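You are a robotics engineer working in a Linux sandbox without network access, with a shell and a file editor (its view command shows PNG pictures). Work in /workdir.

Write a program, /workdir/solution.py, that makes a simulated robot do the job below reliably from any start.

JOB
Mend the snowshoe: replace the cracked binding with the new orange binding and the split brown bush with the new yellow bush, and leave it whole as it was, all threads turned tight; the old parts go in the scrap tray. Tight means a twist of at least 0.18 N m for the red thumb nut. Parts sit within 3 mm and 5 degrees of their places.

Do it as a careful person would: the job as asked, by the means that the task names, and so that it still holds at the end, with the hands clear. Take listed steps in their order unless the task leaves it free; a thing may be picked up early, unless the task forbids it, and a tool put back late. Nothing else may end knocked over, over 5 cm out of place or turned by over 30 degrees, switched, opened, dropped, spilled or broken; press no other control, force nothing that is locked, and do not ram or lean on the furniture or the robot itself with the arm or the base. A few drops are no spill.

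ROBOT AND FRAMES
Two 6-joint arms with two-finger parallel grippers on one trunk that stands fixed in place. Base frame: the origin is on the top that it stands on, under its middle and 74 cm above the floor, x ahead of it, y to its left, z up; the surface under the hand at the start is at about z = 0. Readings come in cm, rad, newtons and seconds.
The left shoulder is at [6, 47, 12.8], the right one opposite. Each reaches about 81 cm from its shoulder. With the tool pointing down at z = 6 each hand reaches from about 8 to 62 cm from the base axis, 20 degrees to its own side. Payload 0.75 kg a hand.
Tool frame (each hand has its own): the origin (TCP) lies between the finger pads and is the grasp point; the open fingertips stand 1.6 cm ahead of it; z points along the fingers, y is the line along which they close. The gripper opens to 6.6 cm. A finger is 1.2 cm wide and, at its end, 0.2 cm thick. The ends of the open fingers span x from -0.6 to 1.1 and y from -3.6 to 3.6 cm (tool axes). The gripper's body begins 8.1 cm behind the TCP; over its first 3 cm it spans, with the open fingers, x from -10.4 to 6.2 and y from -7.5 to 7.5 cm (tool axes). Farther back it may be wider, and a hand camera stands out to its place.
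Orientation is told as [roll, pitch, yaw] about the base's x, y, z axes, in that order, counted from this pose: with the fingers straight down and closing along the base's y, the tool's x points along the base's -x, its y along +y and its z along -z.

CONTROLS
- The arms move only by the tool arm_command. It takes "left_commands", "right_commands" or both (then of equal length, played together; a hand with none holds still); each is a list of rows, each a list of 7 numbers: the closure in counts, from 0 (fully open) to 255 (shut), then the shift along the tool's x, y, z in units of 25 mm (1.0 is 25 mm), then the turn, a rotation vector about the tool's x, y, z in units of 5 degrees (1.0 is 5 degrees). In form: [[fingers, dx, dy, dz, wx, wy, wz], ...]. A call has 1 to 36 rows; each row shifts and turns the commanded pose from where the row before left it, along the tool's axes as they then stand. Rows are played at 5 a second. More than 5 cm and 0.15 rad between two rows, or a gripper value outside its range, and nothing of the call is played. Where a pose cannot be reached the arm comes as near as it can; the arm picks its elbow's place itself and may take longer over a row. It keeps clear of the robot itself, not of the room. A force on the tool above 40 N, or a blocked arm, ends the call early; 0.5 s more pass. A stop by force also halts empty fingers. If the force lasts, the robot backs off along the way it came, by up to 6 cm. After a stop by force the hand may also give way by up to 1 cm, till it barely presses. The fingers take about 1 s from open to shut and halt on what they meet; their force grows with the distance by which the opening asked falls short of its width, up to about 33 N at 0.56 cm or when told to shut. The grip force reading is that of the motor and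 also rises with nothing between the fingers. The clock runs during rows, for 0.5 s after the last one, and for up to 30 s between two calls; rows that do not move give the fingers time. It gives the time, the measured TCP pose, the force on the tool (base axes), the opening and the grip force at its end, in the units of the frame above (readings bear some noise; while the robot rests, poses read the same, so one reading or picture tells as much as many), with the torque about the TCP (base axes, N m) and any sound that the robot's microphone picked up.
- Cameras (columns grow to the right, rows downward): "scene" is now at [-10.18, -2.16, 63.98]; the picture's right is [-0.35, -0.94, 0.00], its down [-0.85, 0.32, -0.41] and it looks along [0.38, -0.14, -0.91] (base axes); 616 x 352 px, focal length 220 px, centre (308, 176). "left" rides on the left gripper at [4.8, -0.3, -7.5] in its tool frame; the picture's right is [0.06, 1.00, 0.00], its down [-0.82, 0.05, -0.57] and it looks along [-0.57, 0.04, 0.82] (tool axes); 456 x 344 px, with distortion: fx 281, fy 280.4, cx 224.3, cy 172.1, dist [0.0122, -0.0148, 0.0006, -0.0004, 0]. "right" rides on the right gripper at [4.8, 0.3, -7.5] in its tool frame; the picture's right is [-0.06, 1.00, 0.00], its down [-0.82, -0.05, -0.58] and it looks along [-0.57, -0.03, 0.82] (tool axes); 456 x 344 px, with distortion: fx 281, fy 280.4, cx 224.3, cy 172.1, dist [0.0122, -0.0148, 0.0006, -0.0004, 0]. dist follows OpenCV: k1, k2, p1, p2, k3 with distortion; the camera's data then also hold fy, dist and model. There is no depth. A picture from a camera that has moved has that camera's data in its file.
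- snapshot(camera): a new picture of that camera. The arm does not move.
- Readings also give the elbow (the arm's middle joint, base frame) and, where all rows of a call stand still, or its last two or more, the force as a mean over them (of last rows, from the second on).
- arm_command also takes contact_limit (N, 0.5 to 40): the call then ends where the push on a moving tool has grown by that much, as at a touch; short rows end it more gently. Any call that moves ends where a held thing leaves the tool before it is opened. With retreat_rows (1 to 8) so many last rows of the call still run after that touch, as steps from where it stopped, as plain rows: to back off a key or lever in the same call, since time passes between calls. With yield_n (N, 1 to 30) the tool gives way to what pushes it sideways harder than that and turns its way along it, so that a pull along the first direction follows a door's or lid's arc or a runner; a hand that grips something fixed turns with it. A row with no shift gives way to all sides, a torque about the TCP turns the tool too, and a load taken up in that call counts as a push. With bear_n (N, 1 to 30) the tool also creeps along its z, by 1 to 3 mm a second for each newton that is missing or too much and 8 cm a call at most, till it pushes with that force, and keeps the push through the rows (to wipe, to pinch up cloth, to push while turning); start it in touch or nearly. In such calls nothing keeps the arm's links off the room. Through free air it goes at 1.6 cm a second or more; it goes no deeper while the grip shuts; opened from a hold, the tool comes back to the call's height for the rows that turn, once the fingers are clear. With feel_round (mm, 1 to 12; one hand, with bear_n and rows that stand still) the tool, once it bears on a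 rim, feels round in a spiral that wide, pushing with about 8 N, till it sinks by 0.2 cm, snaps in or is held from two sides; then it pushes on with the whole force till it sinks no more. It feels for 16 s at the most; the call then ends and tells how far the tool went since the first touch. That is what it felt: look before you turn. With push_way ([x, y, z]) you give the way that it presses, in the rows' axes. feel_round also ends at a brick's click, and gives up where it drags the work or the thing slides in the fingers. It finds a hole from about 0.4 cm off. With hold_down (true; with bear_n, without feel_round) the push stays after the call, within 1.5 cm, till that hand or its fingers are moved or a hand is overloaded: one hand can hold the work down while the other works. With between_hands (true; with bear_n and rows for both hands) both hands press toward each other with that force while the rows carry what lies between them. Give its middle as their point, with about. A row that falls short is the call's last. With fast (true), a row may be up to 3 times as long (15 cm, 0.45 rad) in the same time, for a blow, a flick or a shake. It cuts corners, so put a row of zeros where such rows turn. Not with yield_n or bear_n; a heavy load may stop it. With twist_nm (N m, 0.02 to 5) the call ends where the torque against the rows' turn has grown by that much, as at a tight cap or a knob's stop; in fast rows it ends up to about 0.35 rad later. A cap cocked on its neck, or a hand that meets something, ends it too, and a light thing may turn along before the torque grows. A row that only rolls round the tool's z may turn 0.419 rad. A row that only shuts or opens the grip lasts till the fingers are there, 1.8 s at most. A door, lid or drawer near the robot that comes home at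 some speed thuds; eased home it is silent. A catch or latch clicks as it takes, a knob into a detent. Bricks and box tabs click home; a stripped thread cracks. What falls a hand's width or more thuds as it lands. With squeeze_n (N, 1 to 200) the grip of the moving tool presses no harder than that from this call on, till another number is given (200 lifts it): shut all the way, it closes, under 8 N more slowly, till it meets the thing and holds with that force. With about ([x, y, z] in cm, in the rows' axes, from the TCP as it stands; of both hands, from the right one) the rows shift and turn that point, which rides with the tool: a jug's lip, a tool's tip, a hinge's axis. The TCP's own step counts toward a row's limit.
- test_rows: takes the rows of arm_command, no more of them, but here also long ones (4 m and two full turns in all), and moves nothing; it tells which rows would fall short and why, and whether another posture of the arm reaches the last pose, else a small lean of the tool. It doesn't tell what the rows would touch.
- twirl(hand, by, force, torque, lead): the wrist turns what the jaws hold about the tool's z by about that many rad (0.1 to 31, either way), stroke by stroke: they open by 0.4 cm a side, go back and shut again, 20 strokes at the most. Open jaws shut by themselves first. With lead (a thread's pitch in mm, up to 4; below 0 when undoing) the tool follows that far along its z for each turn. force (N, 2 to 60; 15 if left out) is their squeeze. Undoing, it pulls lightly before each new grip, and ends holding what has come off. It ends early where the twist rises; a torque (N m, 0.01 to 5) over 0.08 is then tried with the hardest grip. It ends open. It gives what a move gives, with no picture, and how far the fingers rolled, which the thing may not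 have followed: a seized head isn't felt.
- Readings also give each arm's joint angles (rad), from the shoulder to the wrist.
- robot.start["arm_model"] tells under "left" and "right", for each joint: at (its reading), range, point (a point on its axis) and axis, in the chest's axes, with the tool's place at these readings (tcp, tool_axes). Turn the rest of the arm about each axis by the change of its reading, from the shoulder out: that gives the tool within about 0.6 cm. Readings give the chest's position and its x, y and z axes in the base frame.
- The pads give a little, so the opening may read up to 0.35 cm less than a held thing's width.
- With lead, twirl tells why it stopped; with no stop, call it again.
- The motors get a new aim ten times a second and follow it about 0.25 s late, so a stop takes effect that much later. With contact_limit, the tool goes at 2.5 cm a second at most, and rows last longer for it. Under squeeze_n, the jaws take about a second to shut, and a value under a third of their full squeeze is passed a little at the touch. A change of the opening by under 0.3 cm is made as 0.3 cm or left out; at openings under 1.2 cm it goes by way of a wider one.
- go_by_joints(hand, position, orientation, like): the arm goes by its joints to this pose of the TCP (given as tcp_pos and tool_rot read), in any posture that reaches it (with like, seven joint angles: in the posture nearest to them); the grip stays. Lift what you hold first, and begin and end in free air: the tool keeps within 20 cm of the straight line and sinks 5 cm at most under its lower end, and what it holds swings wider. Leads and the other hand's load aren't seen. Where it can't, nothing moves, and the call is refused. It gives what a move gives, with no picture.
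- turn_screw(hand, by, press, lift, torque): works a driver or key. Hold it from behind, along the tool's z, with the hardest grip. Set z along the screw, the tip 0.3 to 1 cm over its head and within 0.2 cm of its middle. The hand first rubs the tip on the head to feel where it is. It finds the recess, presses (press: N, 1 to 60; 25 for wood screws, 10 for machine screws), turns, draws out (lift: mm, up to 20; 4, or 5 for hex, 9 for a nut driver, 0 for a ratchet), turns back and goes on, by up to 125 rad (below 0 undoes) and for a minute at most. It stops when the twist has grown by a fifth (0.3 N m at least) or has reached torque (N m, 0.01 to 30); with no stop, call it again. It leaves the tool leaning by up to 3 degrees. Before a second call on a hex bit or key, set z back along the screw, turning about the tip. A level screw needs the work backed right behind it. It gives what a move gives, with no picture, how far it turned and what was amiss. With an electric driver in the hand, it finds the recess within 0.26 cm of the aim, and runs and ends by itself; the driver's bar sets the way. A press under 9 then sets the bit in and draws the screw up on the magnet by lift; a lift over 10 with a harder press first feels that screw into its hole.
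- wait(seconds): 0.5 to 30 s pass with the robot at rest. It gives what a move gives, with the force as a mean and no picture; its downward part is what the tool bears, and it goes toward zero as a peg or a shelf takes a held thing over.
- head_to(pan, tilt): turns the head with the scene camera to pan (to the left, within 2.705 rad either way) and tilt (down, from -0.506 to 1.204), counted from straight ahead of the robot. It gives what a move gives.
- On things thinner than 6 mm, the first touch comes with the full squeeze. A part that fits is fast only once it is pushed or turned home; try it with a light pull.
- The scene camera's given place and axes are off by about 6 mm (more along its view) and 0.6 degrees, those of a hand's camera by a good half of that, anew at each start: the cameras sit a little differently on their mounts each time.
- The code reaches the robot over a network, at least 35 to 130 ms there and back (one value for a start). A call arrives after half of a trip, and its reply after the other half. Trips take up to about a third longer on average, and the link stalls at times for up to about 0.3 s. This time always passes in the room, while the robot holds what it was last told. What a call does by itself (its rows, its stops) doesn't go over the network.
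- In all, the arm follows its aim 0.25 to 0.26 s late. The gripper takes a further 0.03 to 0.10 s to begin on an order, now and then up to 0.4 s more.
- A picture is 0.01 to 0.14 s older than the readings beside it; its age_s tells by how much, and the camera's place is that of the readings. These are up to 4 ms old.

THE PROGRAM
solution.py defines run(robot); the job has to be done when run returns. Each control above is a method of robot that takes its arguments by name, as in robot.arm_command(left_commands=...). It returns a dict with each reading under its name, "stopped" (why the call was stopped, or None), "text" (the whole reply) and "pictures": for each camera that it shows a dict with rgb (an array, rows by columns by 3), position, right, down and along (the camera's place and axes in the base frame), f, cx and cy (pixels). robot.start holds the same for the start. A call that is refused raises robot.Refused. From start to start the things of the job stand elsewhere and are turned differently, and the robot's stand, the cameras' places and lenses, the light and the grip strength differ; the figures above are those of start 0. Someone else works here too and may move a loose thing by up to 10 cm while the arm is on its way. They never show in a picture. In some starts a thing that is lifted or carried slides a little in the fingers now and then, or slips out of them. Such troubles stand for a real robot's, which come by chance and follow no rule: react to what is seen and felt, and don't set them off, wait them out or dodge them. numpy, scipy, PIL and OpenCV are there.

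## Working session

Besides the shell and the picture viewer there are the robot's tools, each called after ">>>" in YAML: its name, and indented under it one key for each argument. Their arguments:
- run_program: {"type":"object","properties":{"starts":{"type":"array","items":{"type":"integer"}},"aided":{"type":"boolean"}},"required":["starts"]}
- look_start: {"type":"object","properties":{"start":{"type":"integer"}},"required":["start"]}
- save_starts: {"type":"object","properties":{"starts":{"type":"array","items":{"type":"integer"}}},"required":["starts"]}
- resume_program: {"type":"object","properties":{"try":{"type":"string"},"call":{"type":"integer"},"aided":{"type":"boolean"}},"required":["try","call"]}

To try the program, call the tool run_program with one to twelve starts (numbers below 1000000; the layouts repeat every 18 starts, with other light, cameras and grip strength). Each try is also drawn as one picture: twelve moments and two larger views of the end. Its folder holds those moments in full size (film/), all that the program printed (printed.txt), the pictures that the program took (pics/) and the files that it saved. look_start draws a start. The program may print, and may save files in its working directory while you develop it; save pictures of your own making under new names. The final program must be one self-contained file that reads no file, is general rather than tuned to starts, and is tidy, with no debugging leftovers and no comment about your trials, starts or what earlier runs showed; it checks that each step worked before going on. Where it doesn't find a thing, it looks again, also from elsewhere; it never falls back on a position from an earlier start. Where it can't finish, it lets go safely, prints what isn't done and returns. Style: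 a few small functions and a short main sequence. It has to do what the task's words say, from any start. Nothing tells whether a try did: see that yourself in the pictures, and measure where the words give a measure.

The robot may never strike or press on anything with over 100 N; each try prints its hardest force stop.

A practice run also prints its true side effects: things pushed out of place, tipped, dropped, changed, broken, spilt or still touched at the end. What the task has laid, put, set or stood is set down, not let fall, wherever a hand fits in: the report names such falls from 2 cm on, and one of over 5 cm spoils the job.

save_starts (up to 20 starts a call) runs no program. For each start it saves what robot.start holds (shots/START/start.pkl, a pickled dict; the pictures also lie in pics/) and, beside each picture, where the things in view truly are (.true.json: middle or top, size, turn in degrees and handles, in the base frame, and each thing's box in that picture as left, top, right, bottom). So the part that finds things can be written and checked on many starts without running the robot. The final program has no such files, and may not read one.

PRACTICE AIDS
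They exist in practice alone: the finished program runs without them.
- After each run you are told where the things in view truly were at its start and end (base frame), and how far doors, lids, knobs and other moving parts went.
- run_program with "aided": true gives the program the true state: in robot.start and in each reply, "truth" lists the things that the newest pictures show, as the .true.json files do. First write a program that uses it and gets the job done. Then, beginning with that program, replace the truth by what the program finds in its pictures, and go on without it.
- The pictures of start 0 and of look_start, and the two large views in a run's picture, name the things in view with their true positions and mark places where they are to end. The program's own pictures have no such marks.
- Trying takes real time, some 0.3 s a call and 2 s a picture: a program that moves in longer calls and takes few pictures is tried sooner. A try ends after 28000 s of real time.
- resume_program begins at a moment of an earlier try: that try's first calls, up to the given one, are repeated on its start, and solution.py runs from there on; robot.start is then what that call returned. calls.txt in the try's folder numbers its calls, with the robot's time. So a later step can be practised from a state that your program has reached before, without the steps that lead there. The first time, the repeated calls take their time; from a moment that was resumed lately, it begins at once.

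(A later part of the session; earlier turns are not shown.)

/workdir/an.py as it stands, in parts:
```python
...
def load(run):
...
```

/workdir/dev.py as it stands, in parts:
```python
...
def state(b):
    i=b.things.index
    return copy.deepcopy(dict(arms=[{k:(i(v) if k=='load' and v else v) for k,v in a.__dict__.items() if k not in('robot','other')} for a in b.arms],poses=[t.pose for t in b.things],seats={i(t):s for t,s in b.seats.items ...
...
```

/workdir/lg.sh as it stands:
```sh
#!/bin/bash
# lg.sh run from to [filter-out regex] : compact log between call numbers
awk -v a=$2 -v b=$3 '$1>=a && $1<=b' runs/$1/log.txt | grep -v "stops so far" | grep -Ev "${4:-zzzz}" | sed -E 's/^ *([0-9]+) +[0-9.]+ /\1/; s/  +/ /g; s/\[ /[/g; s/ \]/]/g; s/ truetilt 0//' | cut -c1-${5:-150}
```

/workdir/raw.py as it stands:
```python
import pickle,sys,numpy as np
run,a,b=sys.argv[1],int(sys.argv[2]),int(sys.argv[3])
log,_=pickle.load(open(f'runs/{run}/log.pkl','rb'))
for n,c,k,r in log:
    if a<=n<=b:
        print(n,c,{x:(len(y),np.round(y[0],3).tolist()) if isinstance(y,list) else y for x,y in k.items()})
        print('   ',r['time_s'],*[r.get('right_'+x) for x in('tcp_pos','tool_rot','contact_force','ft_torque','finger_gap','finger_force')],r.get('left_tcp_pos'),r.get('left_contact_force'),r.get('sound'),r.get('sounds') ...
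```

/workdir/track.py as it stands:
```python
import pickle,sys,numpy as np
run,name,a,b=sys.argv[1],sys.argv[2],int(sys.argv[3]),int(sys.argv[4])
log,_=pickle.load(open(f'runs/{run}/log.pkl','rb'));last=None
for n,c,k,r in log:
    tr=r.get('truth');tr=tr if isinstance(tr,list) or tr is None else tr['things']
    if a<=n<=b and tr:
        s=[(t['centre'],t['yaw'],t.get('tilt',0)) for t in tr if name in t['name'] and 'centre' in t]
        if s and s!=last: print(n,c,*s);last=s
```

View /workdir/tmp.png

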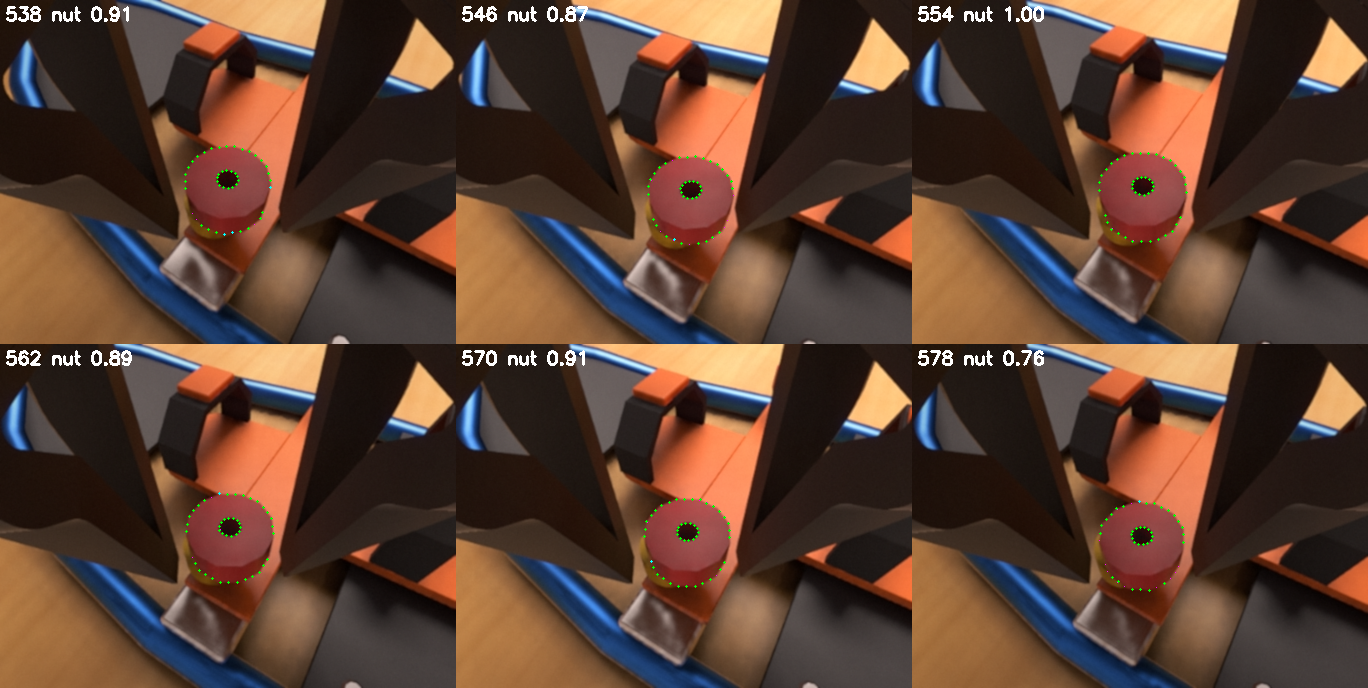

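```bash
cd /workdir && ./lg.sh 037_start230 414 436 'search|fit snowshoe' 200; python3 raw.py 037_start230 423 427;  python3 track.py 037_start230 "nut" 414 436 | cut -c1-120; python3 track.py 037_start230 "orange" 414 436 | cut -c1-120
```

```text
414 mv r [31.02 -5.95 6.38] tilt[-1.3 0.] q5=1.01 e=[-2 7 -9 3 -8 -3] Fz=0.0 Tz=0.02 gap=2.33 miss [-0. -0.1 2.5]
417 mv r [31.02 -5.9 11.11] tilt[-1.5 -0.3] q5=1.02 e=[0 -41 -6 -2 -1 1] Fz=-9.4 Tz=0.04 gap=4.54 miss [0.1 0.6 1.1]
418 mv r [30.96 -5.97 11.43] tilt[-1.3 0.] q5=1.02 e=[-3 -38 5 3 2 -6] Fz=1.6 Tz=-0.06 gap=4.54 miss [-0.6 -0.1 0.5]
419 fit nut 0.96 [30.67 -5.94 4.3] [0.1 -0.1 -3.1] err [-0.3 -2.4 0.5]
419 sight_shoe right
420 mv r [28.49 -6.02 13.09] tilt[-0.2 -0.1] q5=1.08 e=[3 -37 6 -4 2 4] Fz=1.8 Tz=0.03 gap=4.54 miss [0.2 -1.3 0.9]
422 pin_shoe
422 sight_shoe right
423 mv r [28.5 -5.75 12.93] tilt[0.1 0.2] q5=1.07 e=[-2 2 -11 2 -2 -2] Fz=-2.2 Tz=-0.06 gap=6.59 miss [0.1 1.1 -0.7]
425 mv r [30.73 -5.85 10.98] tilt[0. 0.1] q5=-2.94 e=[-2 1 -8 2 -4 -4] Fz=1.8 Tz=-0.04 gap=6.59 miss [0.3 1.6 -0.2]
427 mv r [30.76 -5.96 6.44] tilt[-0.1 -0.2] q5=-2.94 e=[-1 1 9 -2 -8 -4] Fz=7.1 Tz=-0.03 gap=4.49 miss [0.6 0.5 0.9]
428 mv r [30.62 -6.02 5.37] tilt[-0.1 0.1] q5=-2.95 e=[-2 3 4 1 -4 -2] Fz=6.1 Tz=0.04 gap=4.49 miss [-0.8 -0.2 0.2]
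430 fit nut 0.91 [30.66 -5.91 4.29] [0. 0. -3.] err [-0.4 -2.1 0.4]
431 mv r [30.61 -6.09 5.98] tilt[0.1 0.] q5=-2.95 e=[2 -35 -14 -2 6 -3] Fz=-9.4 Tz=-0.06 gap=3.59 miss [-0.6 -1.8 0.4]
432 mv r [30.61 -6.06 5.93] tilt[0.1 0.] q5=-2.95 e=[2 5 -14 3 6 -3] Fz=1.6 Tz=-0.03 gap=3.59 miss [-0.5 -1.5 -0.1]
433 mv r [30.68 -5.86 5.79] tilt[-0.1 -0.3] q5=-2.95 e=[2 0 -7 3 2 3] Fz=0.9 Tz=0.03 gap=3.59 miss [0.2 0.5 -1.6]
435 shut r [30.73 -5.86 5.79] tilt[0. -0.3] q5=-2.95 e=[0 -18 -3 3 2 -1] Fz=-0.1 Tz=0.02 gap=2.31
436 mv r [30.76 -5.86 5.8] tilt[0. -0.3] q5=-2.95 e=[0 3 8 3 -7 0] Fz=9.3 Tz=-0.03 gap=2.31 miss [0.3 -0. 1.1]
423 arm_command {'right_commands': (4, [0.0, -0.108, 0.152, 0.558, 0.184, 0.094, -0.015])}
    805.2 [28.39, -4.92, 12.75] [0.024, -0.026, 0.016] [-8.9, -14.9, -2.2] [-0.37, 0.1, -0.06] 6.59 0.1 [37.57, 16.28, 2.9] [-0.5, -0.5, 18.5] None None
424 snapshot {'camera': 'right'}
414 arm_command ([16.1, -15.5, 0.8], 176.0, 0) ([30.7, -5.7, 5.1], 152.0, 1)
416 arm_command ([16.1, -15.5, 0.8], 176.0, 0) ([30.7, -5.7, 5.0], 153.0, 0)
435 arm_command ([16.1, -15.5, 0.8], 176.0, 0) ([30.7, -5.7, 5.0], 155.0, 0)
414 arm_command ([36.7, -2.4, 4.7], -92.0, 0)
425 arm_command ([36.6, -2.5, 4.7], -92.0, 0)Traceback (most recent call last):
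  File "/workdir/raw.py", line 7, in <module>
    print('   ',r['time_s'],*[r.get('right_'+x) for x in('tcp_pos','tool_rot','contact_force','ft_torque','finger_gap','finger_force')],r.get('left_tcp_pos'),r.get('left_contact_force'),r.get('sound'),r.get('sounds'))
                ~^^^^^^^^^^
KeyError: 'time_s'
```

```bash
cd /workdir && cat > bo.py <<'E'
"""offset of the seated bushes from their studs (truth), jumps and the largest"""
import glob,pickle,sys,numpy as np
for pre in sys.argv[1:]:
  for f in sorted(glob.glob(f'runs/{pre}*/log.pkl')):
    try: log=pickle.load(open(f,'rb'))[0]
    except Exception: continue
    last={0:0,1:0};ev=[];end={}
    for n,c,k,r in log:
        tr=r.get('truth');tr=tr if isinstance(tr,list) or tr is None else tr['things']
        if not tr: continue
        s=[t for t in tr if 'blue snowshoe' in t['name']]
        if not s: continue
        y=np.radians(s[0]['yaw']+90);o=np.array(s[0]['centre'][:2])-4.6*np.array([-np.sin(y),np.cos(y)])
        st=[o+x*np.array([np.cos(y),np.sin(y)]) for x in(-5.8,5.8)]
        for t in tr:
            if 'bush' in t['name'] and 'centre' in t and abs(t['centre'][2]-3.1)<.15:
                d=[np.linalg.norm(np.array(t['centre'][:2])-p) for p in st];i=int(np.argmin(d))
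                if d[i]<3:
                    if d[i]-last[i]>.22: ev.append((n,i,round(d[i],2)))
                    last[i]=d[i];end[i]=round(d[i],2)
    print(f.split('/')[1],end,ev[:6]) if ev or max(end.values(),default=0)>.22 else None
E
python3 bo.py 02 03 | sed 's/np.float64//g'
```

```text
034_start201 {1: (0.15), 0: (0.1)} [(374, 1, (0.22))]
037_start222 {1: (0.11), 0: (0.18)} [(553, 0, (0.54))]
037_start230 {0: (0.08), 1: (1.4)} [(425, 1, (0.62)), (517, 1, (0.83)), (760, 1, (1.42))]
```

```bash
cd /workdir && sed -i "s/r\['time_s'\]/r.get('time_s')/" raw.py && python3 raw.py 037_start230 425 427; python3 - <<'E'
import pickle
log,_=pickle.load(open('/workdir/runs/037_start230/log.pkl','rb'))
for n,c,k,r in log:
    if n in(424,425,426):
        tr=r['truth'];tr=tr if isinstance(tr,list) else tr['things']
        print(n,[(t['name'][:12],t.get('centre'),t.get('yaw')) for t in tr])
    if n==425: print(r['text'][:1500])
E
cat events.py; python3 events.py 037
```

```text
425 arm_command {'right_commands': (35, [0.0, -0.003, 0.016, 0.012, -0.016, -0.009, -0.018])}
    813.2 [30.64, -5.01, 10.8] [0.005, 0.033, -2.292] [-3.7, -5.4, 1.8] [-0.31, 0.16, -0.04] 6.59 0.0 [37.58, 16.28, 2.91] [0.0, 0.4, 16.8] None None
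426 arm_command {'right_commands': (1, [80.0, 0.0, 0.0, 0.0, 0.0, 0.0, 0.0]), 'squeeze_n': 200}
    814.2 [30.64, -5.01, 10.8] [0.003, 0.033, -2.292] [-6.6, -11.8, -1.3] [-0.01, -0.01, 0.01] 4.49 0.1 [37.58, 16.28, 2.91] [-0.5, -0.4, 15.8] None None
427 arm_command {'right_commands': (7, [80.0, -0.147, 0.048, 0.19, -0.062, -0.163, -0.015])}
    816.2 [30.65, -5.13, 6.25] [0.007, 0.028, -2.292] [1.3, 5.2, 7.1] [-0.3, 0.22, -0.03] 4.49 0.1 [37.58, 16.28, 2.91] [-0.7, -0.2, 16.9] None None
424 [('orange bindi', [36.7, -2.4, 4.7], -92.0), ('yellow bush', [42.3, -6.3, 3.1], -92.0), ('new yellow b', [30.8, -5.6, 3.1], 72.0), ('red thumb nu', [16.1, -15.5, 0.8], 176.0), ('red thumb nu', [30.7, -5.7, 5.0], 153.0), ('cracked bind', [39.6, 44.2, 3.1], 168.0), ('split brown ', [43.6, 37.4, 1.0], 168.0), ('scrap tray', None, -102.0), ('blue snowsho', [36.7, -1.3, 2.5], -93.0), ('snowshoe lea', [62.4, 6.0, 13.3], -92.0), ('scrap tray', [39.3, 44.1, 1.8], -102.0)]
425 [('orange bindi', [36.6, -2.5, 4.7], -92.0), ('yellow bush', [42.2, -6.7, 3.1], -103.0), ('new yellow b', [30.8, -5.6, 3.1], 70.0), ('red thumb nu', [16.1, -15.5, 0.8], 176.0), ('red thumb nu', [30.7, -5.7, 5.0], 153.0), ('cracked bind', [39.6, 44.2, 3.1], 168.0), ('split brown ', [43.6, 37.4, 1.0], 168.0), ('scrap tray', None, -102.0), ('blue snowsho', [36.7, -1.3, 2.5], -92.0), ('snowshoe lea', [62.4, 6.0, 13.3], -92.0), ('scrap tray', [39.3, 44.1, 1.8], -102.0)]
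time_s: 813.2
left_tcp_pos: [37.58, 16.28, 2.91]
left_tool_rot: [0.0, -0.012, 1.524]
left_contact_force: [0.0, 0.4, 16.8]
left_mean force: [-0.66, -0.12, 16.76]
left_ft_torque: [0.34, 0.7, -0.09]
left_finger_gap: 4.54
left_finger_force: 1.3
left_joint angles: [0.775, 0.435, 0.0, 1.646, -0.009, 1.068, 2.304]
left_elbow: [18.89, 34.4, 37.5]
right_tcp_pos: [30.64, -5.01, 10.8]
right_tool_rot: [0.005, 0.033, -2.292]
right_contact_force: [-3.7, -5.4, 1.8]
right_mean force: [-9.21, -14.35, -2.75]
right_ft_torque: [-0.31, 0.16, -0.04]
right_finger_gap: 6.59
right_finger_force: 0.0
right_joint angles: [1.045, 0.463, 0.0, 1.319, -0.01, 1.328, -2.944]
right_elbow: [15.38, -30.8, 37.01]
right joints allow a turn about the tool's z of: [5.934, 0.0]
chest position: [-0.0, 0.0, 12.79]
chest axes: [[1.0, 0.0, 0.0002], [0.0, 1.0, 0.0001], [-0.0002, -0.0001, 1.0]]
head pan, tilt: [0.0, 1.101]
426 [('orange bindi', [36.6, -2.5, 4.7], -92.0), ('yellow bush', [42.2, -6.7, 3.1], -103.0), ('new yellow b', [30.8, -5.6, 3.1], 70.0), ('red thumb nu', [16.1, -15.5, 0.8], 176.0), ('red thumb nu', [30.7, -5.7, 5.0], 153.0), ('cracked bind', [39.6, 44.2, 3.1], 168.0), ('split brown ', [43.6, 37.4, 1.0], 168.0), ('scrap tray', None, -102.0), ('blue snowsho', [36.7, -1.3, 2.5], -92.0), ('snowshoe lea', [62.4, 6.0, 13.3], -92.0), ('scrap tray', [39.3, 44.1, 1.8], -102.0)]
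import pickle,sys,glob,numpy as np
from scipy.spatial.transform import Rotation as Rot
np.set_printoptions(precision=1,suppress=True,linewidth=200)
for d in sorted(glob.glob(f'runs/{sys.argv[1]}*')):
    if not glob.glob(d+'/log.pkl'): continue
    log,_=pickle.load(open(d+'/log.pkl','rb'));last={};hands=None;prev=None
    for n,c,k,r in log:
        if 'left_tcp_pos' not in r or 'truth' not in r: continue
        tr=r['truth'];tr=tr if isinstance(tr,list) else tr['things']
        H={s:(np.array(r[s+'_tcp_pos']),Rot.from_euler('xyz',r[s+'_tool_rot']),r[s+'_finger_gap']) for s in('left','right')}
        names=[t['name'] for t in tr]
        now={}
        for t in tr:
            if 'centre' in t: now.setdefault(t['name'],[]).append(t)
        for name,ts in now.items():
            if name in last and last[name][0]==prev and len(last[name][1])==len(ts):
                for a,b in zip(last[name][1],ts):
                    pa,pb=np.array(a['centre']),np.array(b['centre'])
                    held=[s for s in H if H[s][2]<2.6 and hands[s][2]<2.6 and np.linalg.norm((hands[s][0]-pa)[:2])<3.2 and hands[s][0][2]-pa[2]<4.5 and 'shoe' not in name]
                    if held:
                        s=held[0];ra=hands[s][1].inv().apply(pa-hands[s][0]);rb=H[s][1].inv().apply(pb-H[s][0])
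                        if pa[2]>5.5 and 'binding' not in name or pa[2]>6 or pb[2]>7:
                            if np.linalg.norm(pa-pb)<12 and np.linalg.norm(ra-rb)>.45 or abs(a.get('tilt',0)-b.get('tilt',0))>5: print(d[5:],n,r['time_s'],'slide',name,ra,rb,a.get('tilt'),b.get('tilt'))
                    elif np.linalg.norm(pa-pb)>.6 and min(H[s][2] for s in H)>2.6 or np.linalg.norm(pa-pb)>.6 and 'blue' in name:
                        print(d[5:],n,r['time_s'],c,'moved',name,pa,pb-pa,'yaw',a['yaw'],b['yaw'],'tilt',b.get('tilt'),*[f'{s[0]}{hands[s][0]-pa}->{H[s][0]-pa}' for s in H if np.linalg.norm(H[s][0]-pa)<22])
            last[name]=(n,ts)
        hands=H;prev=n
037_start206 382 730.9 slide yellow bush [-1.1  0.8 -1.1] [-1.6  1.  -1. ] 0 0
037_start206 410 774.4 slide red thumb nut [-1.3  0.7 -1.1] [-1.8  0.8 -1.1] 0 1
037_start218 255 493.6 arm_command moved cracked binding [15.8 -1.4  2.7] [-5.8 -7.4  0. ] yaw -89.0 -87.0 tilt 0 l[-1.7  5.7 12.3]->[-0.4  1.3  8.3]
037_start222 553 994.5 arm_command moved orange binding [ 38.5 -16.3   4.7] [-2.2 -1.   0. ] yaw -87.0 -90.0 tilt 0 l[-0.8 18.9 -1.7]->[-0.7 18.8 -1.5] r[ 6.2 -3.5  0.8]->[ 2.9 -5.8  0.8]
037_start222 553 994.5 arm_command moved yellow bush [ 44.3 -19.6   3.1] [ 1.  -2.4 -0.3] yaw -87.0 120.0 tilt 11 r[ 0.5 -0.2  2.4]->[-2.9 -2.5  2.4]
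037_start222 553 994.5 arm_command moved new yellow bush [ 32.7 -20.1   3.1] [-2.6 -0.8  0. ] yaw 150.0 145.0 tilt 0 r[12.   0.3  2.4]->[ 8.7 -2.   2.4]
037_start222 553 994.5 arm_command moved red thumb nut [ 44.3 -19.6   4.7] [-2.1 -1.2  0. ] yaw -68.0 64.0 tilt 0 r[ 0.5 -0.2  0.8]->[-2.9 -2.5  0.8]
037_start222 553 994.5 arm_command moved red thumb nut [ 32.7 -20.1   4.4] [-2.1 -0.7  0. ] yaw 161.0 161.0 tilt 0 r[12.   0.3  1.1]->[ 8.7 -2.   1.1]
037_start222 553 994.5 arm_command moved blue snowshoe [ 38.3 -15.2   2.5] [-1.9 -0.9  0. ] yaw -87.0 -90.0 tilt 0 l[-0.6 17.8  0.5]->[-0.5 17.7  0.7] r[ 6.5 -4.6  3. ]->[ 3.1 -6.9  3. ]
037_start222 555 995.6 arm_command moved yellow bush [ 45.3 -22.    2.8] [ 3.4  1.3 -2.2] yaw 120.0 82.0 tilt 180 r[-3.9 -0.1  2.7]->[-4.  -0.1  2.7]
037_start222 607 1085.0 slide red thumb nut [ 0.1 -0.6 -0.7] [-0.2  0.5 -0.8] 0 0
037_start223 50 122.4 arm_command moved blue snowshoe [37.   5.3  2.5] [ 0.2 -6.8  0. ] yaw -90.0 -90.0 tilt 0 l[0.7 1.  4.9]->[ 0.9 -5.8  4.9]
037_start223 370 698.4 slide new yellow bush [-0.9  0.5 -1.4] [-0.9  0.6 -1.4] 0 7
037_start223 642 1131.2 arm_command moved blue snowshoe [37.5 -2.3  2.6] [-0.6  6.6 -0.1] yaw -91.0 -91.0 tilt 0 l[0.9 1.1 5.4]->[0.2 7.9 5.4]
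037_start224 386 713.4 slide red thumb nut [-1.2  0.6 -0.7] [-1.6  0.8 -0.7] 0 0
037_start224 486 886.6 slide red thumb nut [-1.6  0.5 -0.6] [-2.1  0.6 -0.5] 0 0
037_start225 245 489.1 slide cracked binding [-0.5 -1.4 -3.2] [-0.4 -1.4 -3.7] 0 1
037_start226 50 122.4 arm_command moved blue snowshoe [37.   5.   2.5] [ 0.2 -6.3  0. ] yaw -90.0 -90.0 tilt 0 l[0.2 0.7 5.6]->[ 0.4 -5.6  5.7]
037_start226 374 710.3 slide new yellow bush [-0.2 -0.  -1.6] [-0.3  0.  -1.5] 1 7
037_start226 445 821.6 arm_command moved yellow bush [43.1 -6.2  4.4] [ 0.   0.  -1.3] yaw -113.0 -113.0 tilt 0 r[ 0.2 -0.  -0.1]->[ 0.2 -0.  -0.1]
037_start226 691 1234.3 arm_command moved blue snowshoe [37.6 -1.6  2.5] [-0.4  6.1  0. ] yaw -90.0 -90.0 tilt 0 l[0.3 0.8 5.9]->[-0.1  6.9  5.9]
037_start228 258 509.4 arm_command moved cracked binding [15.9  1.8  2.7] [4.1 4.5 0. ] yaw -89.0 -91.0 tilt 0 l[-1.2  6.2 12.2]->[0.5 1.4 8.2]
037_start229 327 619.5 slide new yellow bush [-0.2 -0.  -1.5] [-0.2 -0.  -1.5] 0 6
037_start229 480 862.1 arm_command moved red thumb nut [ 15.7 -24.5   0.8] [7.5 4.6 0. ] yaw -176.0 -171.0 tilt 0 r[ 0.  -0.  10.3]->[0.  0.1 3.1]
037_start230 52 128.1 arm_command moved blue snowshoe [37.   5.2  2.5] [ 0.2 -6.   0. ] yaw -90.0 -90.0 tilt 0 l[0.4 0.7 5.2]->[ 0.6 -5.2  5.2]
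037_start230 585 1092.0 arm_command moved orange binding [36.7 -2.5  4.7] [2.9 0.  0. ] yaw -92.0 -73.0 tilt 0 l[ 1.  18.7 -1.8]->[ 0.6 18.3 -1.8] r[ 5.8 -3.2  0.3]->[ 6.6 -4.   0.3]
037_start230 585 1092.0 arm_command moved yellow bush [42.2 -7.2  3.1] [4.1 2.2 0. ] yaw -103.0 -84.0 tilt 0 r[0.2 1.5 1.9]->[1.1 0.7 1.9]
037_start230 585 1092.0 arm_command moved new yellow bush [30.9 -5.7  3.1] [ 4.2 -1.7  0. ] yaw 70.0 88.0 tilt 0 r[11.6  0.   1.9]->[12.4 -0.8  1.9]
037_start230 585 1092.0 arm_command moved red thumb nut [42.4 -6.3  4.5] [3.8 2.1 0. ] yaw -14.0 -103.0 tilt 0 r[0.1 0.6 0.5]->[ 0.9 -0.2  0.5]
037_start230 585 1092.0 arm_command moved red thumb nut [30.8 -5.8  4.4] [ 4.3 -1.7  0. ] yaw 129.0 147.0 tilt 0 r[11.7  0.1  0.6]->[12.5 -0.7  0.6]
037_start230 585 1092.0 arm_command moved blue snowshoe [36.8 -1.4  2.5] [2.6 0.  0. ] yaw -93.0 -74.0 tilt 0 l[ 0.9 17.6  0.4]->[ 0.5 17.2  0.4] r[ 5.7 -4.3  2.5]->[ 6.5 -5.1  2.5]
037_start230 626 1152.7 arm_command moved blue snowshoe [39.6 -1.3  2.5] [-12.7 -16.6   0. ] yaw -73.0 -73.0 tilt 0 r[0.2 1.2 6.1]->[-12.6 -15.5   6.2]
037_start230 627 1154.9 arm_command moved blue snowshoe [ 26.9 -17.9   2.5] [-2.1 -2.9  0. ] yaw -73.0 -73.0 tilt 0 r[0.1 1.1 6.2]->[-2.  -1.8  6.2]
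037_start230 660 1211.4 arm_command moved snowshoe leaflet [62.9  6.  13.3] [0.6 0.  0. ] yaw -91.0 -90.0 tilt 0 r[ -6.5 -13.5  -1.6]->[ -6.8 -13.7  -4.1]
037_start230 669 1226.3 arm_command moved snowshoe leaflet [63.5  6.  13.3] [0.6 0.1 0. ] yaw -90.0 -89.0 tilt 0 r[-12.9 -18.1   1.2]->[ -5.7 -14.2  -2. ]
037_start230 671 1229.2 arm_command moved snowshoe leaflet [64.1  6.1 13.3] [0.6 0.1 0. ] yaw -89.0 -88.0 tilt 0 r[ -6.2 -14.3  -2. ]->[ -6.5 -14.2  -5.1]
037_start230 750 1361.7 slide yellow bush [-0.3 -1.4 -2.4] [-0.  -1.5 -2.4] 0 14
037_start230 750 1361.7 slide red thumb nut [-0.3 -0.4 -1.1] [-0.3 -0.5 -1.2] 0 14
037_start230 750 1361.7 arm_command moved blue snowshoe [ 24.9 -20.9   2.5] [ 0.6 -0.2  2.9] yaw -73.0 -74.0 tilt 14 r[ 7.2 -2.3  3.1]->[ 7.1 -2.4  7.8]
037_start230 751 1363.5 arm_command moved blue snowshoe [ 25.5 -21.1   5.4] [ 0.  -0.8  0.1] yaw -74.0 -64.0 tilt 19 r[ 6.5 -2.2  4.9]->[ 6.6 -2.   5.3]
037_start230 752 1365.5 slide yellow bush [-0.2 -1.5 -2.5] [-0.5 -1.4 -2.5] 19 9
037_start230 752 1365.5 slide red thumb nut [-0.5 -0.5 -1.2] [-0.5 -0.4 -1.1] 19 9
037_start230 752 1365.5 arm_command moved blue snowshoe [ 25.5 -21.9   5.5] [-0.5  0.2 -1.7] yaw -64.0 -64.0 tilt 9 r[ 6.6 -1.2  5.2]->[ 6.6 -1.1  2.4]
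037_start230 786 1432.8 arm_command moved orange binding [ 25.  -23.1   4.7] [1.4 1.3 0. ] yaw -66.0 -45.0 tilt 0 l[-7.3 17.3 -1.8]->[-9.2 16.5 -1.6] r[ 6.5 -0.   0.4]->[ 7.2 -0.4  0.4]
037_start230 786 1432.8 arm_command moved yellow bush [ 32.1 -25.2   3.1] [ 1.9  4.2 -0.1] yaw -91.0 -62.0 tilt 0 r[-0.6  2.1  2. ]->[0.1 1.7 2. ]
037_start230 786 1432.8 arm_command moved new yellow bush [ 21.2 -28.5   3.1] [3.5 0.3 0. ] yaw 96.0 116.0 tilt 0 r[10.3  5.4  2. ]->[11.  5.  2.]
037_start230 786 1432.8 arm_command moved red thumb nut [ 31.8 -23.8   4.4] [1.1 3.7 0. ] yaw -56.0 -44.0 tilt 0 r[-0.3  0.7  0.7]->[0.4 0.3 0.7]
037_start230 786 1432.8 arm_command moved red thumb nut [ 21.2 -28.6   4.4] [3.5 0.3 0. ] yaw 155.0 176.0 tilt 0 r[10.3  5.5  0.7]->[11.   5.1  0.7]
037_start230 786 1432.8 arm_command moved blue snowshoe [ 24.6 -22.    2.5] [0.9 1.1 0. ] yaw -66.0 -45.0 tilt 0 l[-6.9 16.2  0.4]->[-8.8 15.4  0.6] r[ 6.9 -1.1  2.6]->[ 7.6 -1.5  2.6]
037_start230 823 1490.0 arm_command moved blue snowshoe [ 25.8 -20.9   2.5] [1.6 0.2 0. ] yaw -45.0 -43.0 tilt 0 l[-12.2  12.8   0.4]->[-11.6  12.7   0.4] r[7.4 1.3 2.7]->[6.8 1.6 2.7]
037_start230 890 1610.0 slide red thumb nut [ 0.3  0.5 -0.7] [-0.3 -0.4 -0.6] 0 0
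037_start230 966 1735.8 arm_command moved yellow bush [ 36.1 -20.1   3.1] [-2.3  1.4  0. ] yaw -59.0 119.0 tilt 1 r[-1.1  1.3  2.1]->[-1.3  1.3  1.9]
037_start230 1004 1810.0 arm_command moved blue snowshoe [ 27.5 -21.    2.5] [10.4 17.7  0. ] yaw -42.0 -42.0 tilt 0 r[-0.2  1.2  5.3]->[10.2 18.8  5.3]
037_start230 1005 1814.0 arm_command moved blue snowshoe [37.9 -3.3  2.5] [4.  7.8 0. ] yaw -42.0 -43.0 tilt 0 r[-0.2  1.1  5.3]->[3.7 8.9 5.3]
```

```bash
cd /workdir
cat > rep.py <<'E'
import pickle,numpy as np
def tr(r,*names):
    t=r['truth'];t=t if isinstance(t,list) else t['things']
    return [(x['name'][:9],x.get('centre'),x.get('yaw')) for x in t if any(n in x['name'] for n in names)]
def say(r): print(r['time_s'],r['right_tcp_pos'],r['right_joint angles'][6],r['right_finger_gap'],r['stopped'] and r['text'][:110],*tr(r,'yellow','nut','blue'))
def call(run,n):
    return [k for m,c,k,r in pickle.load(open(f'/workdir/runs/{run}/log.pkl','rb'))[0] if m==n][0]
E
cat > solution.py <<'E'
import sys; sys.path.insert(0,'/workdir')
from rep import *
def run(robot):
    rows=call('037_start222',553)['right_commands']
    for row in rows[:10]:
        say(robot.arm_command(right_commands=[row]))
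        robot.snapshot(camera='right')
E
```

```text
(no output)
```

>>> resume_program:
  try: "037_start222"
  call: 552
  aided: true

```text
start 222: the program ran to its end; ended at 1002 s after 20 calls; force stops 0; side effects: snowshoe is still touched; picture: runs/038_start222/film.png
truly, at the start (base frame, cm): orange binding middle [40.2, -52.9, 2.7], turned 40.0 degrees; yellow bush middle [42.8, -19.5, 3.1], turned -90.0 degrees; new yellow bush middle [11.0, -30.5, 0.6], turned -154.0 degrees; red thumb nut middle [42.8, -19.5, 4.4], turned -90.0 degrees; red thumb nut middle [31.2, -19.5, 4.4], turned -90.0 degrees; cracked binding middle [37.0, -16.0, 4.7], turned -90.0 degrees; scrap tray top [33.6, 22.6, 0.4], turned -94.0 degrees; scrap tray middle [33.6, 22.6, 1.8], turned -94.0 degrees; blue snowshoe middle [37.0, -14.9, 2.5], turned -90.0 degrees
truly, at the end (base frame, cm): orange binding middle [38.5, -16.3, 4.7], turned -87.0 degrees; yellow bush middle [44.3, -19.6, 3.1], turned -87.0 degrees; red thumb nut middle [44.3, -19.6, 4.7], turned -68.0 degrees; red thumb nut middle [32.7, -20.1, 4.4], turned 161.0 degrees; cracked binding middle [33.7, 22.6, 3.1], turned 175.0 degrees; split brown bush middle [38.6, 16.2, 1.0], turned 176.0 degrees; scrap tray top [33.6, 22.5, 0.4], turned -94.0 degrees; blue snowshoe middle [38.3, -15.2, 2.5], turned -87.0 degrees; scrap tray middle [33.6, 22.5, 1.8], turned -94.0 degrees; snowshoe leaflet middle [68.6, -14.8, 13.3], turned -92.0 degrees
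993.7 [44.61, -19.87, 5.34] 2.52 3.6 None ('yellow bu', [44.3, -19.6, 3.1], -87.0) ('new yello', [32.7, -20.1, 3.1], 150.0) ('red thumb', [44.3, -19.6, 4.7], -68.0) ('red thumb', [32.7, -20.1, 4.4], 161.0) ('blue snow', [38.3, -15.2, 2.5], -87.0)
994.6 [44.63, -19.91, 5.32] 2.14 3.6 None ('yellow bu', [44.3, -19.6, 3.1], -87.0) ('new yello', [32.7, -20.1, 3.1], 150.0) ('red thumb', [44.3, -19.6, 4.7], -68.0) ('red thumb', [32.7, -20.1, 4.4], 161.0) ('blue snow', [38.3, -15.2, 2.5], -87.0)
995.6 [44.66, -19.96, 5.3] 1.751 3.6 None ('yellow bu', [44.3, -19.6, 3.1], -87.0) ('new yello', [32.7, -20.1, 3.1], 150.0) ('red thumb', [44.3, -19.6, 4.7], -68.0) ('red thumb', [32.7, -20.1, 4.4], 161.0) ('blue snow', [38.3, -15.2, 2.5], -87.0)
996.6 [44.61, -19.87, 5.29] 1.358 3.6 None ('yellow bu', [44.3, -19.6, 3.1], -87.0) ('new yello', [32.7, -20.1, 3.1], 150.0) ('red thumb', [44.3, -19.6, 4.7], -68.0) ('red thumb', [32.7, -20.1, 4.4], 161.0) ('blue snow', [38.3, -15.2, 2.5], -87.0)
997.4 [44.6, -19.89, 5.3] 0.976 3.6 None ('yellow bu', [44.3, -19.6, 3.1], -87.0) ('new yello', [32.7, -20.1, 3.1], 150.0) ('red thumb', [44.3, -19.6, 4.7], -68.0) ('red thumb', [32.7, -20.1, 4.4], 161.0) ('blue snow', [38.3, -15.2, 2.5], -87.0)
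998.3 [44.59, -19.91, 5.29] 0.59 3.6 None ('yellow bu', [44.3, -19.6, 3.1], -87.0) ('new yello', [32.7, -20.1, 3.1], 150.0) ('red thumb', [44.3, -19.6, 4.7], -68.0) ('red thumb', [32.7, -20.1, 4.4], 161.0) ('blue snow', [38.3, -15.2, 2.5], -87.0)
999.1 [44.64, -19.95, 5.3] 0.208 3.6 None ('yellow bu', [44.3, -19.6, 3.1], -87.0) ('new yello', [32.7, -20.1, 3.1], 150.0) ('red thumb', [44.3, -19.6, 4.7], -68.0) ('red thumb', [32.7, -20.1, 4.4], 161.0) ('blue snow', [38.3, -15.2, 2.5], -87.0)
1000.0 [44.65, -19.96, 5.3] -0.183 3.6 None ('yellow bu', [44.3, -19.6, 3.1], -87.0) ('new yello', [32.7, -20.1, 3.1], 150.0) ('red thumb', [44.3, -19.6, 4.7], -68.0) ('red thumb', [32.7, -20.1, 4.4], 161.0) ('blue snow', [38.3, -15.2, 2.5], -87.0)
1000.8 [44.63, -19.93, 5.29] -0.565 3.6 None ('yellow bu', [44.3, -19.6, 3.1], -87.0) ('new yello', [32.7, -20.1, 3.1], 150.0) ('red thumb', [44.3, -19.6, 4.7], -68.0) ('red thumb', [32.7, -20.1, 4.4], 161.0) ('blue snow', [38.3, -15.2, 2.5], -87.0)
1001.7 [44.6, -19.95, 5.26] -0.96 3.6 None ('yellow bu', [44.3, -19.6, 3.1], -87.0) ('new yello', [32.7, -20.1, 3.1], 150.0) ('red thumb', [44.3, -19.6, 4.7], -68.0) ('red thumb', [32.7, -20.1, 4.4], 161.0) ('blue snow', [38.3, -15.2, 2.5], -87.0)
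```

```bash
cd /workdir && cat > solution.py <<'E'
import sys; sys.path.insert(0,'/workdir')
from rep import *
def run(robot):
    rows=np.array(call('037_start222',553)['right_commands'])
    for i in range(120):
        r=robot.arm_command(right_commands=(rows*[1,1,1,1,1,1,(-1)**i]).tolist())
        if i<2 or i%30==29 or r['stopped']: print(i,end=' ');say(r)
        if r['stopped']: break
E
```

```text
(no output)
```

>>> resume_program:
  try: "037_start222"
  call: 552
  aided: true

```text
start 222: the program ran to its end; ended at 1082 s after 24 calls; force stops 1, the hardest at 41 N; side effects: shoe nut is still touched; picture: runs/039_start222/film.png
truly, at the start (base frame, cm): orange binding middle [40.2, -52.9, 2.7], turned 40.0 degrees; yellow bush middle [42.8, -19.5, 3.1], turned -90.0 degrees; new yellow bush middle [11.0, -30.5, 0.6], turned -154.0 degrees; red thumb nut middle [42.8, -19.5, 4.4], turned -90.0 degrees; red thumb nut middle [31.2, -19.5, 4.4], turned -90.0 degrees; cracked binding middle [37.0, -16.0, 4.7], turned -90.0 degrees; scrap tray top [33.6, 22.6, 0.4], turned -94.0 degrees; scrap tray middle [33.6, 22.6, 1.8], turned -94.0 degrees; blue snowshoe middle [37.0, -14.9, 2.5], turned -90.0 degrees
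truly, at the end (base frame, cm): orange binding middle [38.0, -16.3, 4.7], turned -89.0 degrees; yellow bush middle [45.4, -13.4, 2.3], turned -166.0 degrees; red thumb nut middle [43.8, -19.8, 4.7], turned -69.0 degrees; red thumb nut middle [32.2, -20.0, 4.4], turned 160.0 degrees; cracked binding middle [33.7, 22.6, 3.1], turned 175.0 degrees; split brown bush middle [38.6, 16.2, 1.0], turned 176.0 degrees; scrap tray top [33.6, 22.5, 0.4], turned -94.0 degrees; blue snowshoe middle [37.9, -15.3, 2.5], turned -89.0 degrees; scrap tray middle [33.6, 22.5, 1.8], turned -94.0 degrees; snowshoe leaflet middle [68.6, -14.8, 13.3], turned -92.0 degrees
0 996.7 [44.64, -19.89, 5.28] -2.901 3.6 None ('yellow bu', [44.3, -19.6, 3.1], -87.0) ('red thumb', [44.3, -19.6, 4.7], -68.0) ('red thumb', [32.7, -20.1, 4.4], 161.0) ('blue snow', [38.3, -15.2, 2.5], -87.0)
1 1000.5 [44.61, -19.91, 5.24] 2.892 3.6 None ('yellow bu', [44.3, -19.6, 3.1], -87.0) ('red thumb', [44.3, -19.6, 4.7], -68.0) ('red thumb', [32.7, -20.1, 4.4], 161.0) ('blue snow', [38.3, -15.2, 2.5], -87.0)
23 1081.5 [44.58, -19.97, 5.16] -1.18 3.63 time_s: 1081.5
left_tcp_pos: [37.72, 2.62, 2.99]
left_tool_rot: [0.005, 0.014, 1.604]
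left_contact_force: [1.3 ('yellow bu', [45.5, -13.3, 2.4], -165.0) ('red thumb', [43.8, -19.8, 4.7], -69.0) ('red thumb', [32.2, -20.0, 4.4], 160.0) ('blue snow', [37.9, -15.3, 2.5], -89.0)
```

```bash
cd /workdir && cat > solution.py <<'E'
import sys; sys.path.insert(0,'/workdir')
from rep import *
def run(robot):
    rows=np.array(call('037_start222',553)['right_commands'])
    def rolls(name,c,n):
        rows[:,0]=c
        for i in range(n):
            r=robot.arm_command(right_commands=(rows*[1,1,1,1,1,1,(-1)**i]).tolist())
            if i in(0,n-1) or r['stopped']: print(name,i,end=' ');say(r)
            if r['stopped']: raise SystemExit
    def lift(c,d):
        robot.arm_command(right_commands=[[c,0,0,-d/2.5/4,0,0,0]]*4+[[c,0,0,0,0,0,0]]*3)
    try:
        for i in range(6): r=robot.wait(seconds=30)
        say(r)
        lift(80,0);rolls('wide',80,100)
        lift(115,1.6);rolls('high',115,100)
        lift(115,-1.6);rolls('low',115,100)
    except SystemExit: pass
E
```

```text
(no output)
```

>>> resume_program:
  try: "037_start222"
  call: 552
  aided: true

```text
start 222: the program ran to its end; ended at 2317 s after 309 calls; force stops 0; side effects: snowshoe is still touched; picture: runs/040_start222/film.png
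truly, at the start (base frame, cm): orange binding middle [40.2, -52.9, 2.7], turned 40.0 degrees; yellow bush middle [42.8, -19.5, 3.1], turned -90.0 degrees; new yellow bush middle [11.0, -30.5, 0.6], turned -154.0 degrees; red thumb nut middle [42.8, -19.5, 4.4], turned -90.0 degrees; red thumb nut middle [31.2, -19.5, 4.4], turned -90.0 degrees; cracked binding middle [37.0, -16.0, 4.7], turned -90.0 degrees; scrap tray top [33.6, 22.6, 0.4], turned -94.0 degrees; scrap tray middle [33.6, 22.6, 1.8], turned -94.0 degrees; blue snowshoe middle [37.0, -14.9, 2.5], turned -90.0 degrees
truly, at the end (base frame, cm): orange binding middle [38.5, -16.0, 4.7], turned -87.0 degrees; yellow bush middle [44.6, -20.2, 3.7], turned -77.0 degrees; new yellow bush middle [32.8, -20.0, 3.1], turned 151.0 degrees; red thumb nut middle [44.4, -19.3, 4.7], turned -54.0 degrees; red thumb nut middle [32.8, -19.9, 4.4], turned 164.0 degrees; cracked binding middle [33.7, 22.6, 3.1], turned 175.0 degrees; split brown bush middle [38.6, 16.2, 1.0], turned 176.0 degrees; scrap tray top [33.6, 22.5, 0.4], turned -94.0 degrees; blue snowshoe middle [38.3, -15.0, 2.5], turned -87.0 degrees; scrap tray middle [33.6, 22.5, 1.8], turned -94.0 degrees; snowshoe leaflet middle [68.6, -14.8, 13.3], turned -92.0 degrees
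1176.3 [44.72, -19.83, 5.4] 2.897 3.6 None ('yellow bu', [44.3, -19.6, 3.1], -87.0) ('red thumb', [44.3, -19.6, 4.7], -68.0) ('red thumb', [32.7, -20.1, 4.4], 162.0) ('blue snow', [38.3, -15.2, 2.5], -87.0)
wide 0 1182.3 [44.66, -19.93, 5.22] -2.894 4.5 None ('yellow bu', [44.3, -19.6, 3.1], -87.0) ('red thumb', [44.3, -19.6, 4.7], -68.0) ('red thumb', [32.7, -20.1, 4.4], 162.0) ('blue snow', [38.3, -15.2, 2.5], -87.0)
wide 99 1556.4 [44.6, -20.02, 5.03] 2.892 4.5 None ('yellow bu', [44.6, -20.5, 3.7], -77.0) ('red thumb', [44.4, -19.6, 4.7], -54.0) ('red thumb', [32.8, -20.2, 4.4], 162.0) ('blue snow', [38.4, -15.3, 2.5], -87.0)
high 0 1562.1 [44.49, -20.19, 5.74] -2.894 3.63 None ('yellow bu', [44.7, -20.4, 3.7], -77.0) ('red thumb', [44.5, -19.5, 4.7], -54.0) ('red thumb', [33.0, -20.1, 4.4], 163.0) ('blue snow', [38.5, -15.2, 2.5], -87.0)
high 99 1937.0 [44.45, -20.1, 5.77] 2.892 3.6 None ('yellow bu', [44.6, -20.2, 3.7], -77.0) ('red thumb', [44.4, -19.3, 4.7], -54.0) ('red thumb', [32.8, -19.9, 4.4], 163.0) ('blue snow', [38.3, -15.0, 2.5], -87.0)
low 0 1942.8 [44.66, -19.96, 5.21] -2.894 3.6 None ('yellow bu', [44.6, -20.2, 3.7], -77.0) ('red thumb', [44.4, -19.3, 4.7], -54.0) ('red thumb', [32.8, -19.9, 4.4], 163.0) ('blue snow', [38.3, -15.0, 2.5], -87.0)
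low 99 2317.0 [44.55, -20.03, 5.03] 2.896 3.6 None ('yellow bu', [44.6, -20.2, 3.7], -77.0) ('red thumb', [44.4, -19.3, 4.7], -54.0) ('red thumb', [32.8, -19.9, 4.4], 164.0) ('blue snow', [38.3, -15.0, 2.5], -87.0)
```

```bash
cd /workdir && cat > by.py <<'E'
"""turn of the seated, unclamped bushes against the orange binding (truth), and for how long"""
import glob,pickle,sys,numpy as np,collections
for pre in sys.argv[1:]:
  for f in sorted(glob.glob(f'runs/{pre}*/log.pkl')):
    try: log=pickle.load(open(f,'rb'))[0]
    except Exception: continue
    T={'yellow bush':collections.Counter(),'new yellow bush':collections.Counter()};t0=0;state={}
    for n,c,k,r in log:
        tr=r.get('truth');tr=tr if isinstance(tr,list) or tr is None else tr['things']
        if not tr or 'time_s' not in r: continue
        dt=r['time_s']-t0;t0=r['time_s']
        b=[t for t in tr if t['name']=='orange binding' and abs(t['centre'][2]-4.7)<.1]
        nuts=[t['centre'] for t in tr if 'nut' in t['name'] and abs(t['centre'][2]-4.4)<.06]
        for t in tr:
            if b and t['name'] in T and abs(t['centre'][2]-3.1)<.15:
                clamped=any(np.linalg.norm(np.subtract(x,t['centre'])[:2])<1 for x in nuts)
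                state[t['name']]=None if clamped else int(t['yaw']-b[0]['yaw']+180)%360-180
        for name,v in state.items():
            if v is not None: T[name][v]+=dt
    if T['yellow bush']: print(f.split('/')[1].replace('_start',':'),*[' '.join(f'{a}({s:.0f})' for a,s in T[x].most_common(2) if s>25)+' |' for x in T],end='   ')
E
python3 by.py 02 03
```

```text
021:1 -20(311) | -101(139) -102(59) |   021:17 0(155) -10(133) | -48(136) -47(46) |   021:3 96(288) 2(34) | -62(123) -68(74) |   021:4 0(318) | 148(198) |   022:0 36(218) 37(100) | 60(187) |   022:10 0(171) -5(132) | -27(80) -26(73) |   022:2 -15(231) -16(49) | -96(108) -97(85) |   022:5 6(318) | -106(140) -80(45) |   022:6 6(180) 7(131) | -69(191) -68(105) |   022:7 -23(167) -22(149) | -95(171) -94(167) |   022:8 -6(884) | 145(569) 146(156) |   022:9 -180(238) 179(119) | -33(200) |   023:11 0(166) 13(136) | -100(177) |   023:12 2(161) 4(62) | 164(78) 163(68) |   023:13 -1(168) 12(85) | -151(153) -161(27) |   023:14 14(291) -1(45) | 161(205) |   023:15 0(179) -38(94) | 33(176) |   023:16 0(165) 9(129) | -115(117) -116(82) |   023:19 -10(300) -11(52) | -102(140) -103(83) |   023:28 17(273) 0(36) | -52(143) 1(66) |   023:7 13(283) | -27(140) -26(50) |   023:8 -11(194) -10(113) | 146(198) |   028:131 175(414) | -76(247) |   028:136 -177(161) -175(153) | -7(152) 4(69) |   028:137 149(274) -180(109) | -103(263) -104(44) |   031:112 12(323) | 149(152) 148(59) |   031:113 -18(272) 14(29) | -83(133) -80(54) |   031:114 0(178) 2(114) | -124(207) |   031:115 -2(350) | -38(212) |   031:121 -20(320) | 178(149) -180(51) |   031:124 -19(147) -18(121) | 170(117) -180(70) |   031:127 -12(317) | -102(138) -103(41) |   031:132 0(171) -14(128) | -123(123) -122(81) |   031:142 6(226) 5(66) | -147(166) -146(31) |   031:149 14(209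) 15(94) | -80(211) |   032:111 -53(171) 0(166) | -68(187) -70(45) |   032:121 0(278) -1(106) | 168(187) -180(27) |   032:140 -21(381) | 92(206) |   032:156 -20(183) -19(148) | 127(131) 142(54) |   034:201 -7(179) -6(173) | 60(208) |   034:212 22(212) 23(171) | 165(251) |   034:213 -8(293) 1(65) | 33(148) 34(68) |   034:214 11(330) 1(36) | -148(154) -149(53) |   034:215 0(218) -1(156) | -48(95) -49(68) |   034:216 -20(267) 0(59) | 75(108) 63(62) |   034:217 0(258) 2(60) | -102(166) -101(51) |   034:219 3(164) 4(150) | -68(217) |   034:220 0(342) | 149(208) |   034:221 0(232) 6(51) | -79(118) -80(91) |   037:206 4(355) 5(39) | 145(217) |   037:218 0(301) -1(48) | -81(160) -80(33) |   037:222 0(507) 1(67) | -122(129) -121(93) |   037:223 0(336) | -29(207) |   037:224 1(144) -6(124) | 145(124) 144(82) |   037:225 3(168) 4(154) | -23(170) -22(56) |   037:226 -23(362) | 22(159) 23(74) |   037:227 -19(268) -20(88) | -100(210) |   037:228 13(200) 14(107) | 146(154) 143(51) |   037:229 8(323) 2(30) | 173(194) |   037:230 -10(300) -11(269) | 162(113) 164(101) |   037:231 -26(275) 1(60) | 33(147) 34(82) |   
```

```bash
cd /workdir && cat > bj.py <<'E'
"""jumps of seated bushes with no hand within 5 cm, by their turn against the shoe before"""
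import glob,pickle,sys,numpy as np,collections
J=collections.Counter();T=collections.Counter();ev=[]
for pre in sys.argv[1:]:
  for f in sorted(glob.glob(f'runs/{pre}*/log.pkl')):
    try: log=pickle.load(open(f,'rb'))[0]
    except Exception: continue
    last={}
    for n,c,k,r in log:
        tr=r.get('truth');tr=tr if isinstance(tr,list) or tr is None else tr['things']
        if not tr or 'time_s' not in r: continue
        s=[t for t in tr if 'blue snowshoe' in t['name']]
        nuts=[t['centre'] for t in tr if 'nut' in t['name'] and abs(t['centre'][2]-4.4)<.06]
        for t in tr:
            if s and 'bush' in t['name'] and 'centre' in t:
                free=abs(t['centre'][2]-3.1)<.15 and not any(np.linalg.norm(np.subtract(x,t['centre'])[:2])<1 for x in nuts)
                free&=all(np.linalg.norm(np.subtract(r[a+'_tcp_pos'],t['centre']))>5 for a in('left','right'))
                rel=int(t['yaw']-s[0]['yaw']+180)%360-180
                if free and t['name'] in last and n-last[t['name']][2]<5:
                    a,t0,_=last[t['name']];key=(t['name'][:5],'0' if abs((a+45)%90-45)<=1 else '30' if abs((a+15)%30-15)<=1 else 'other')
                    T[key]+=r['time_s']-t0
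                    if abs((rel-a+180)%360-180)>3: J[key]+=1;ev.append(f"{f.split('/')[1].replace('_start',':')}@{n} {a}>{rel}")
                if free: last[t['name']]=(rel,r['time_s'],n)
                else: last.pop(t['name'],None)
for k in sorted(T): print(k,f'{T[k]:.0f} s',J[k],'jumps')
print(*ev,sep='; ')
E
python3 bj.py 02 03
```

```text
('new y', '0') 264 s 3 jumps
('new y', '30') 490 s 1 jumps
('new y', 'other') 5098 s 11 jumps
('split', '0') 13592 s 0 jumps
('split', 'other') 28 s 0 jumps
('yello', '0') 3876 s 13 jumps
('yello', 'other') 3578 s 6 jumps
021:3@376 2>95; 022:0@368 2>36; 022:10@400 2>-26; 022:2@401 0>-15; 022:5@369 -79>-105; 022:6@453 0>6; 022:7@379 -19>-30; 022:7@381 -30>-95; 023:12@407 143>163; 023:14@465 0>15; 023:28@419 1>-51; 023:7@410 0>13; 023:8@385 0>-11; 028:136@520 4>11; 028:136@546 11>-8; 028:137@574 -180>148; 031:112@349 -1>13; 031:113@383 2>14; 031:113@399 -79>-83; 031:121@422 2>-20; 031:124@410 -179>170; 032:121@388 -180>168; 032:140@388 160>-177; 032:140@390 -177>91; 032:156@423 -1>-20; 032:156@423 142>127; 034:213@408 1>-8; 034:216@412 1>-20; 037:225@382 0>4; 037:228@376 2>13; 037:229@334 -178>174; 037:229@388 3>8; 037:230@425 1>-11; 037:231@425 1>-26
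```

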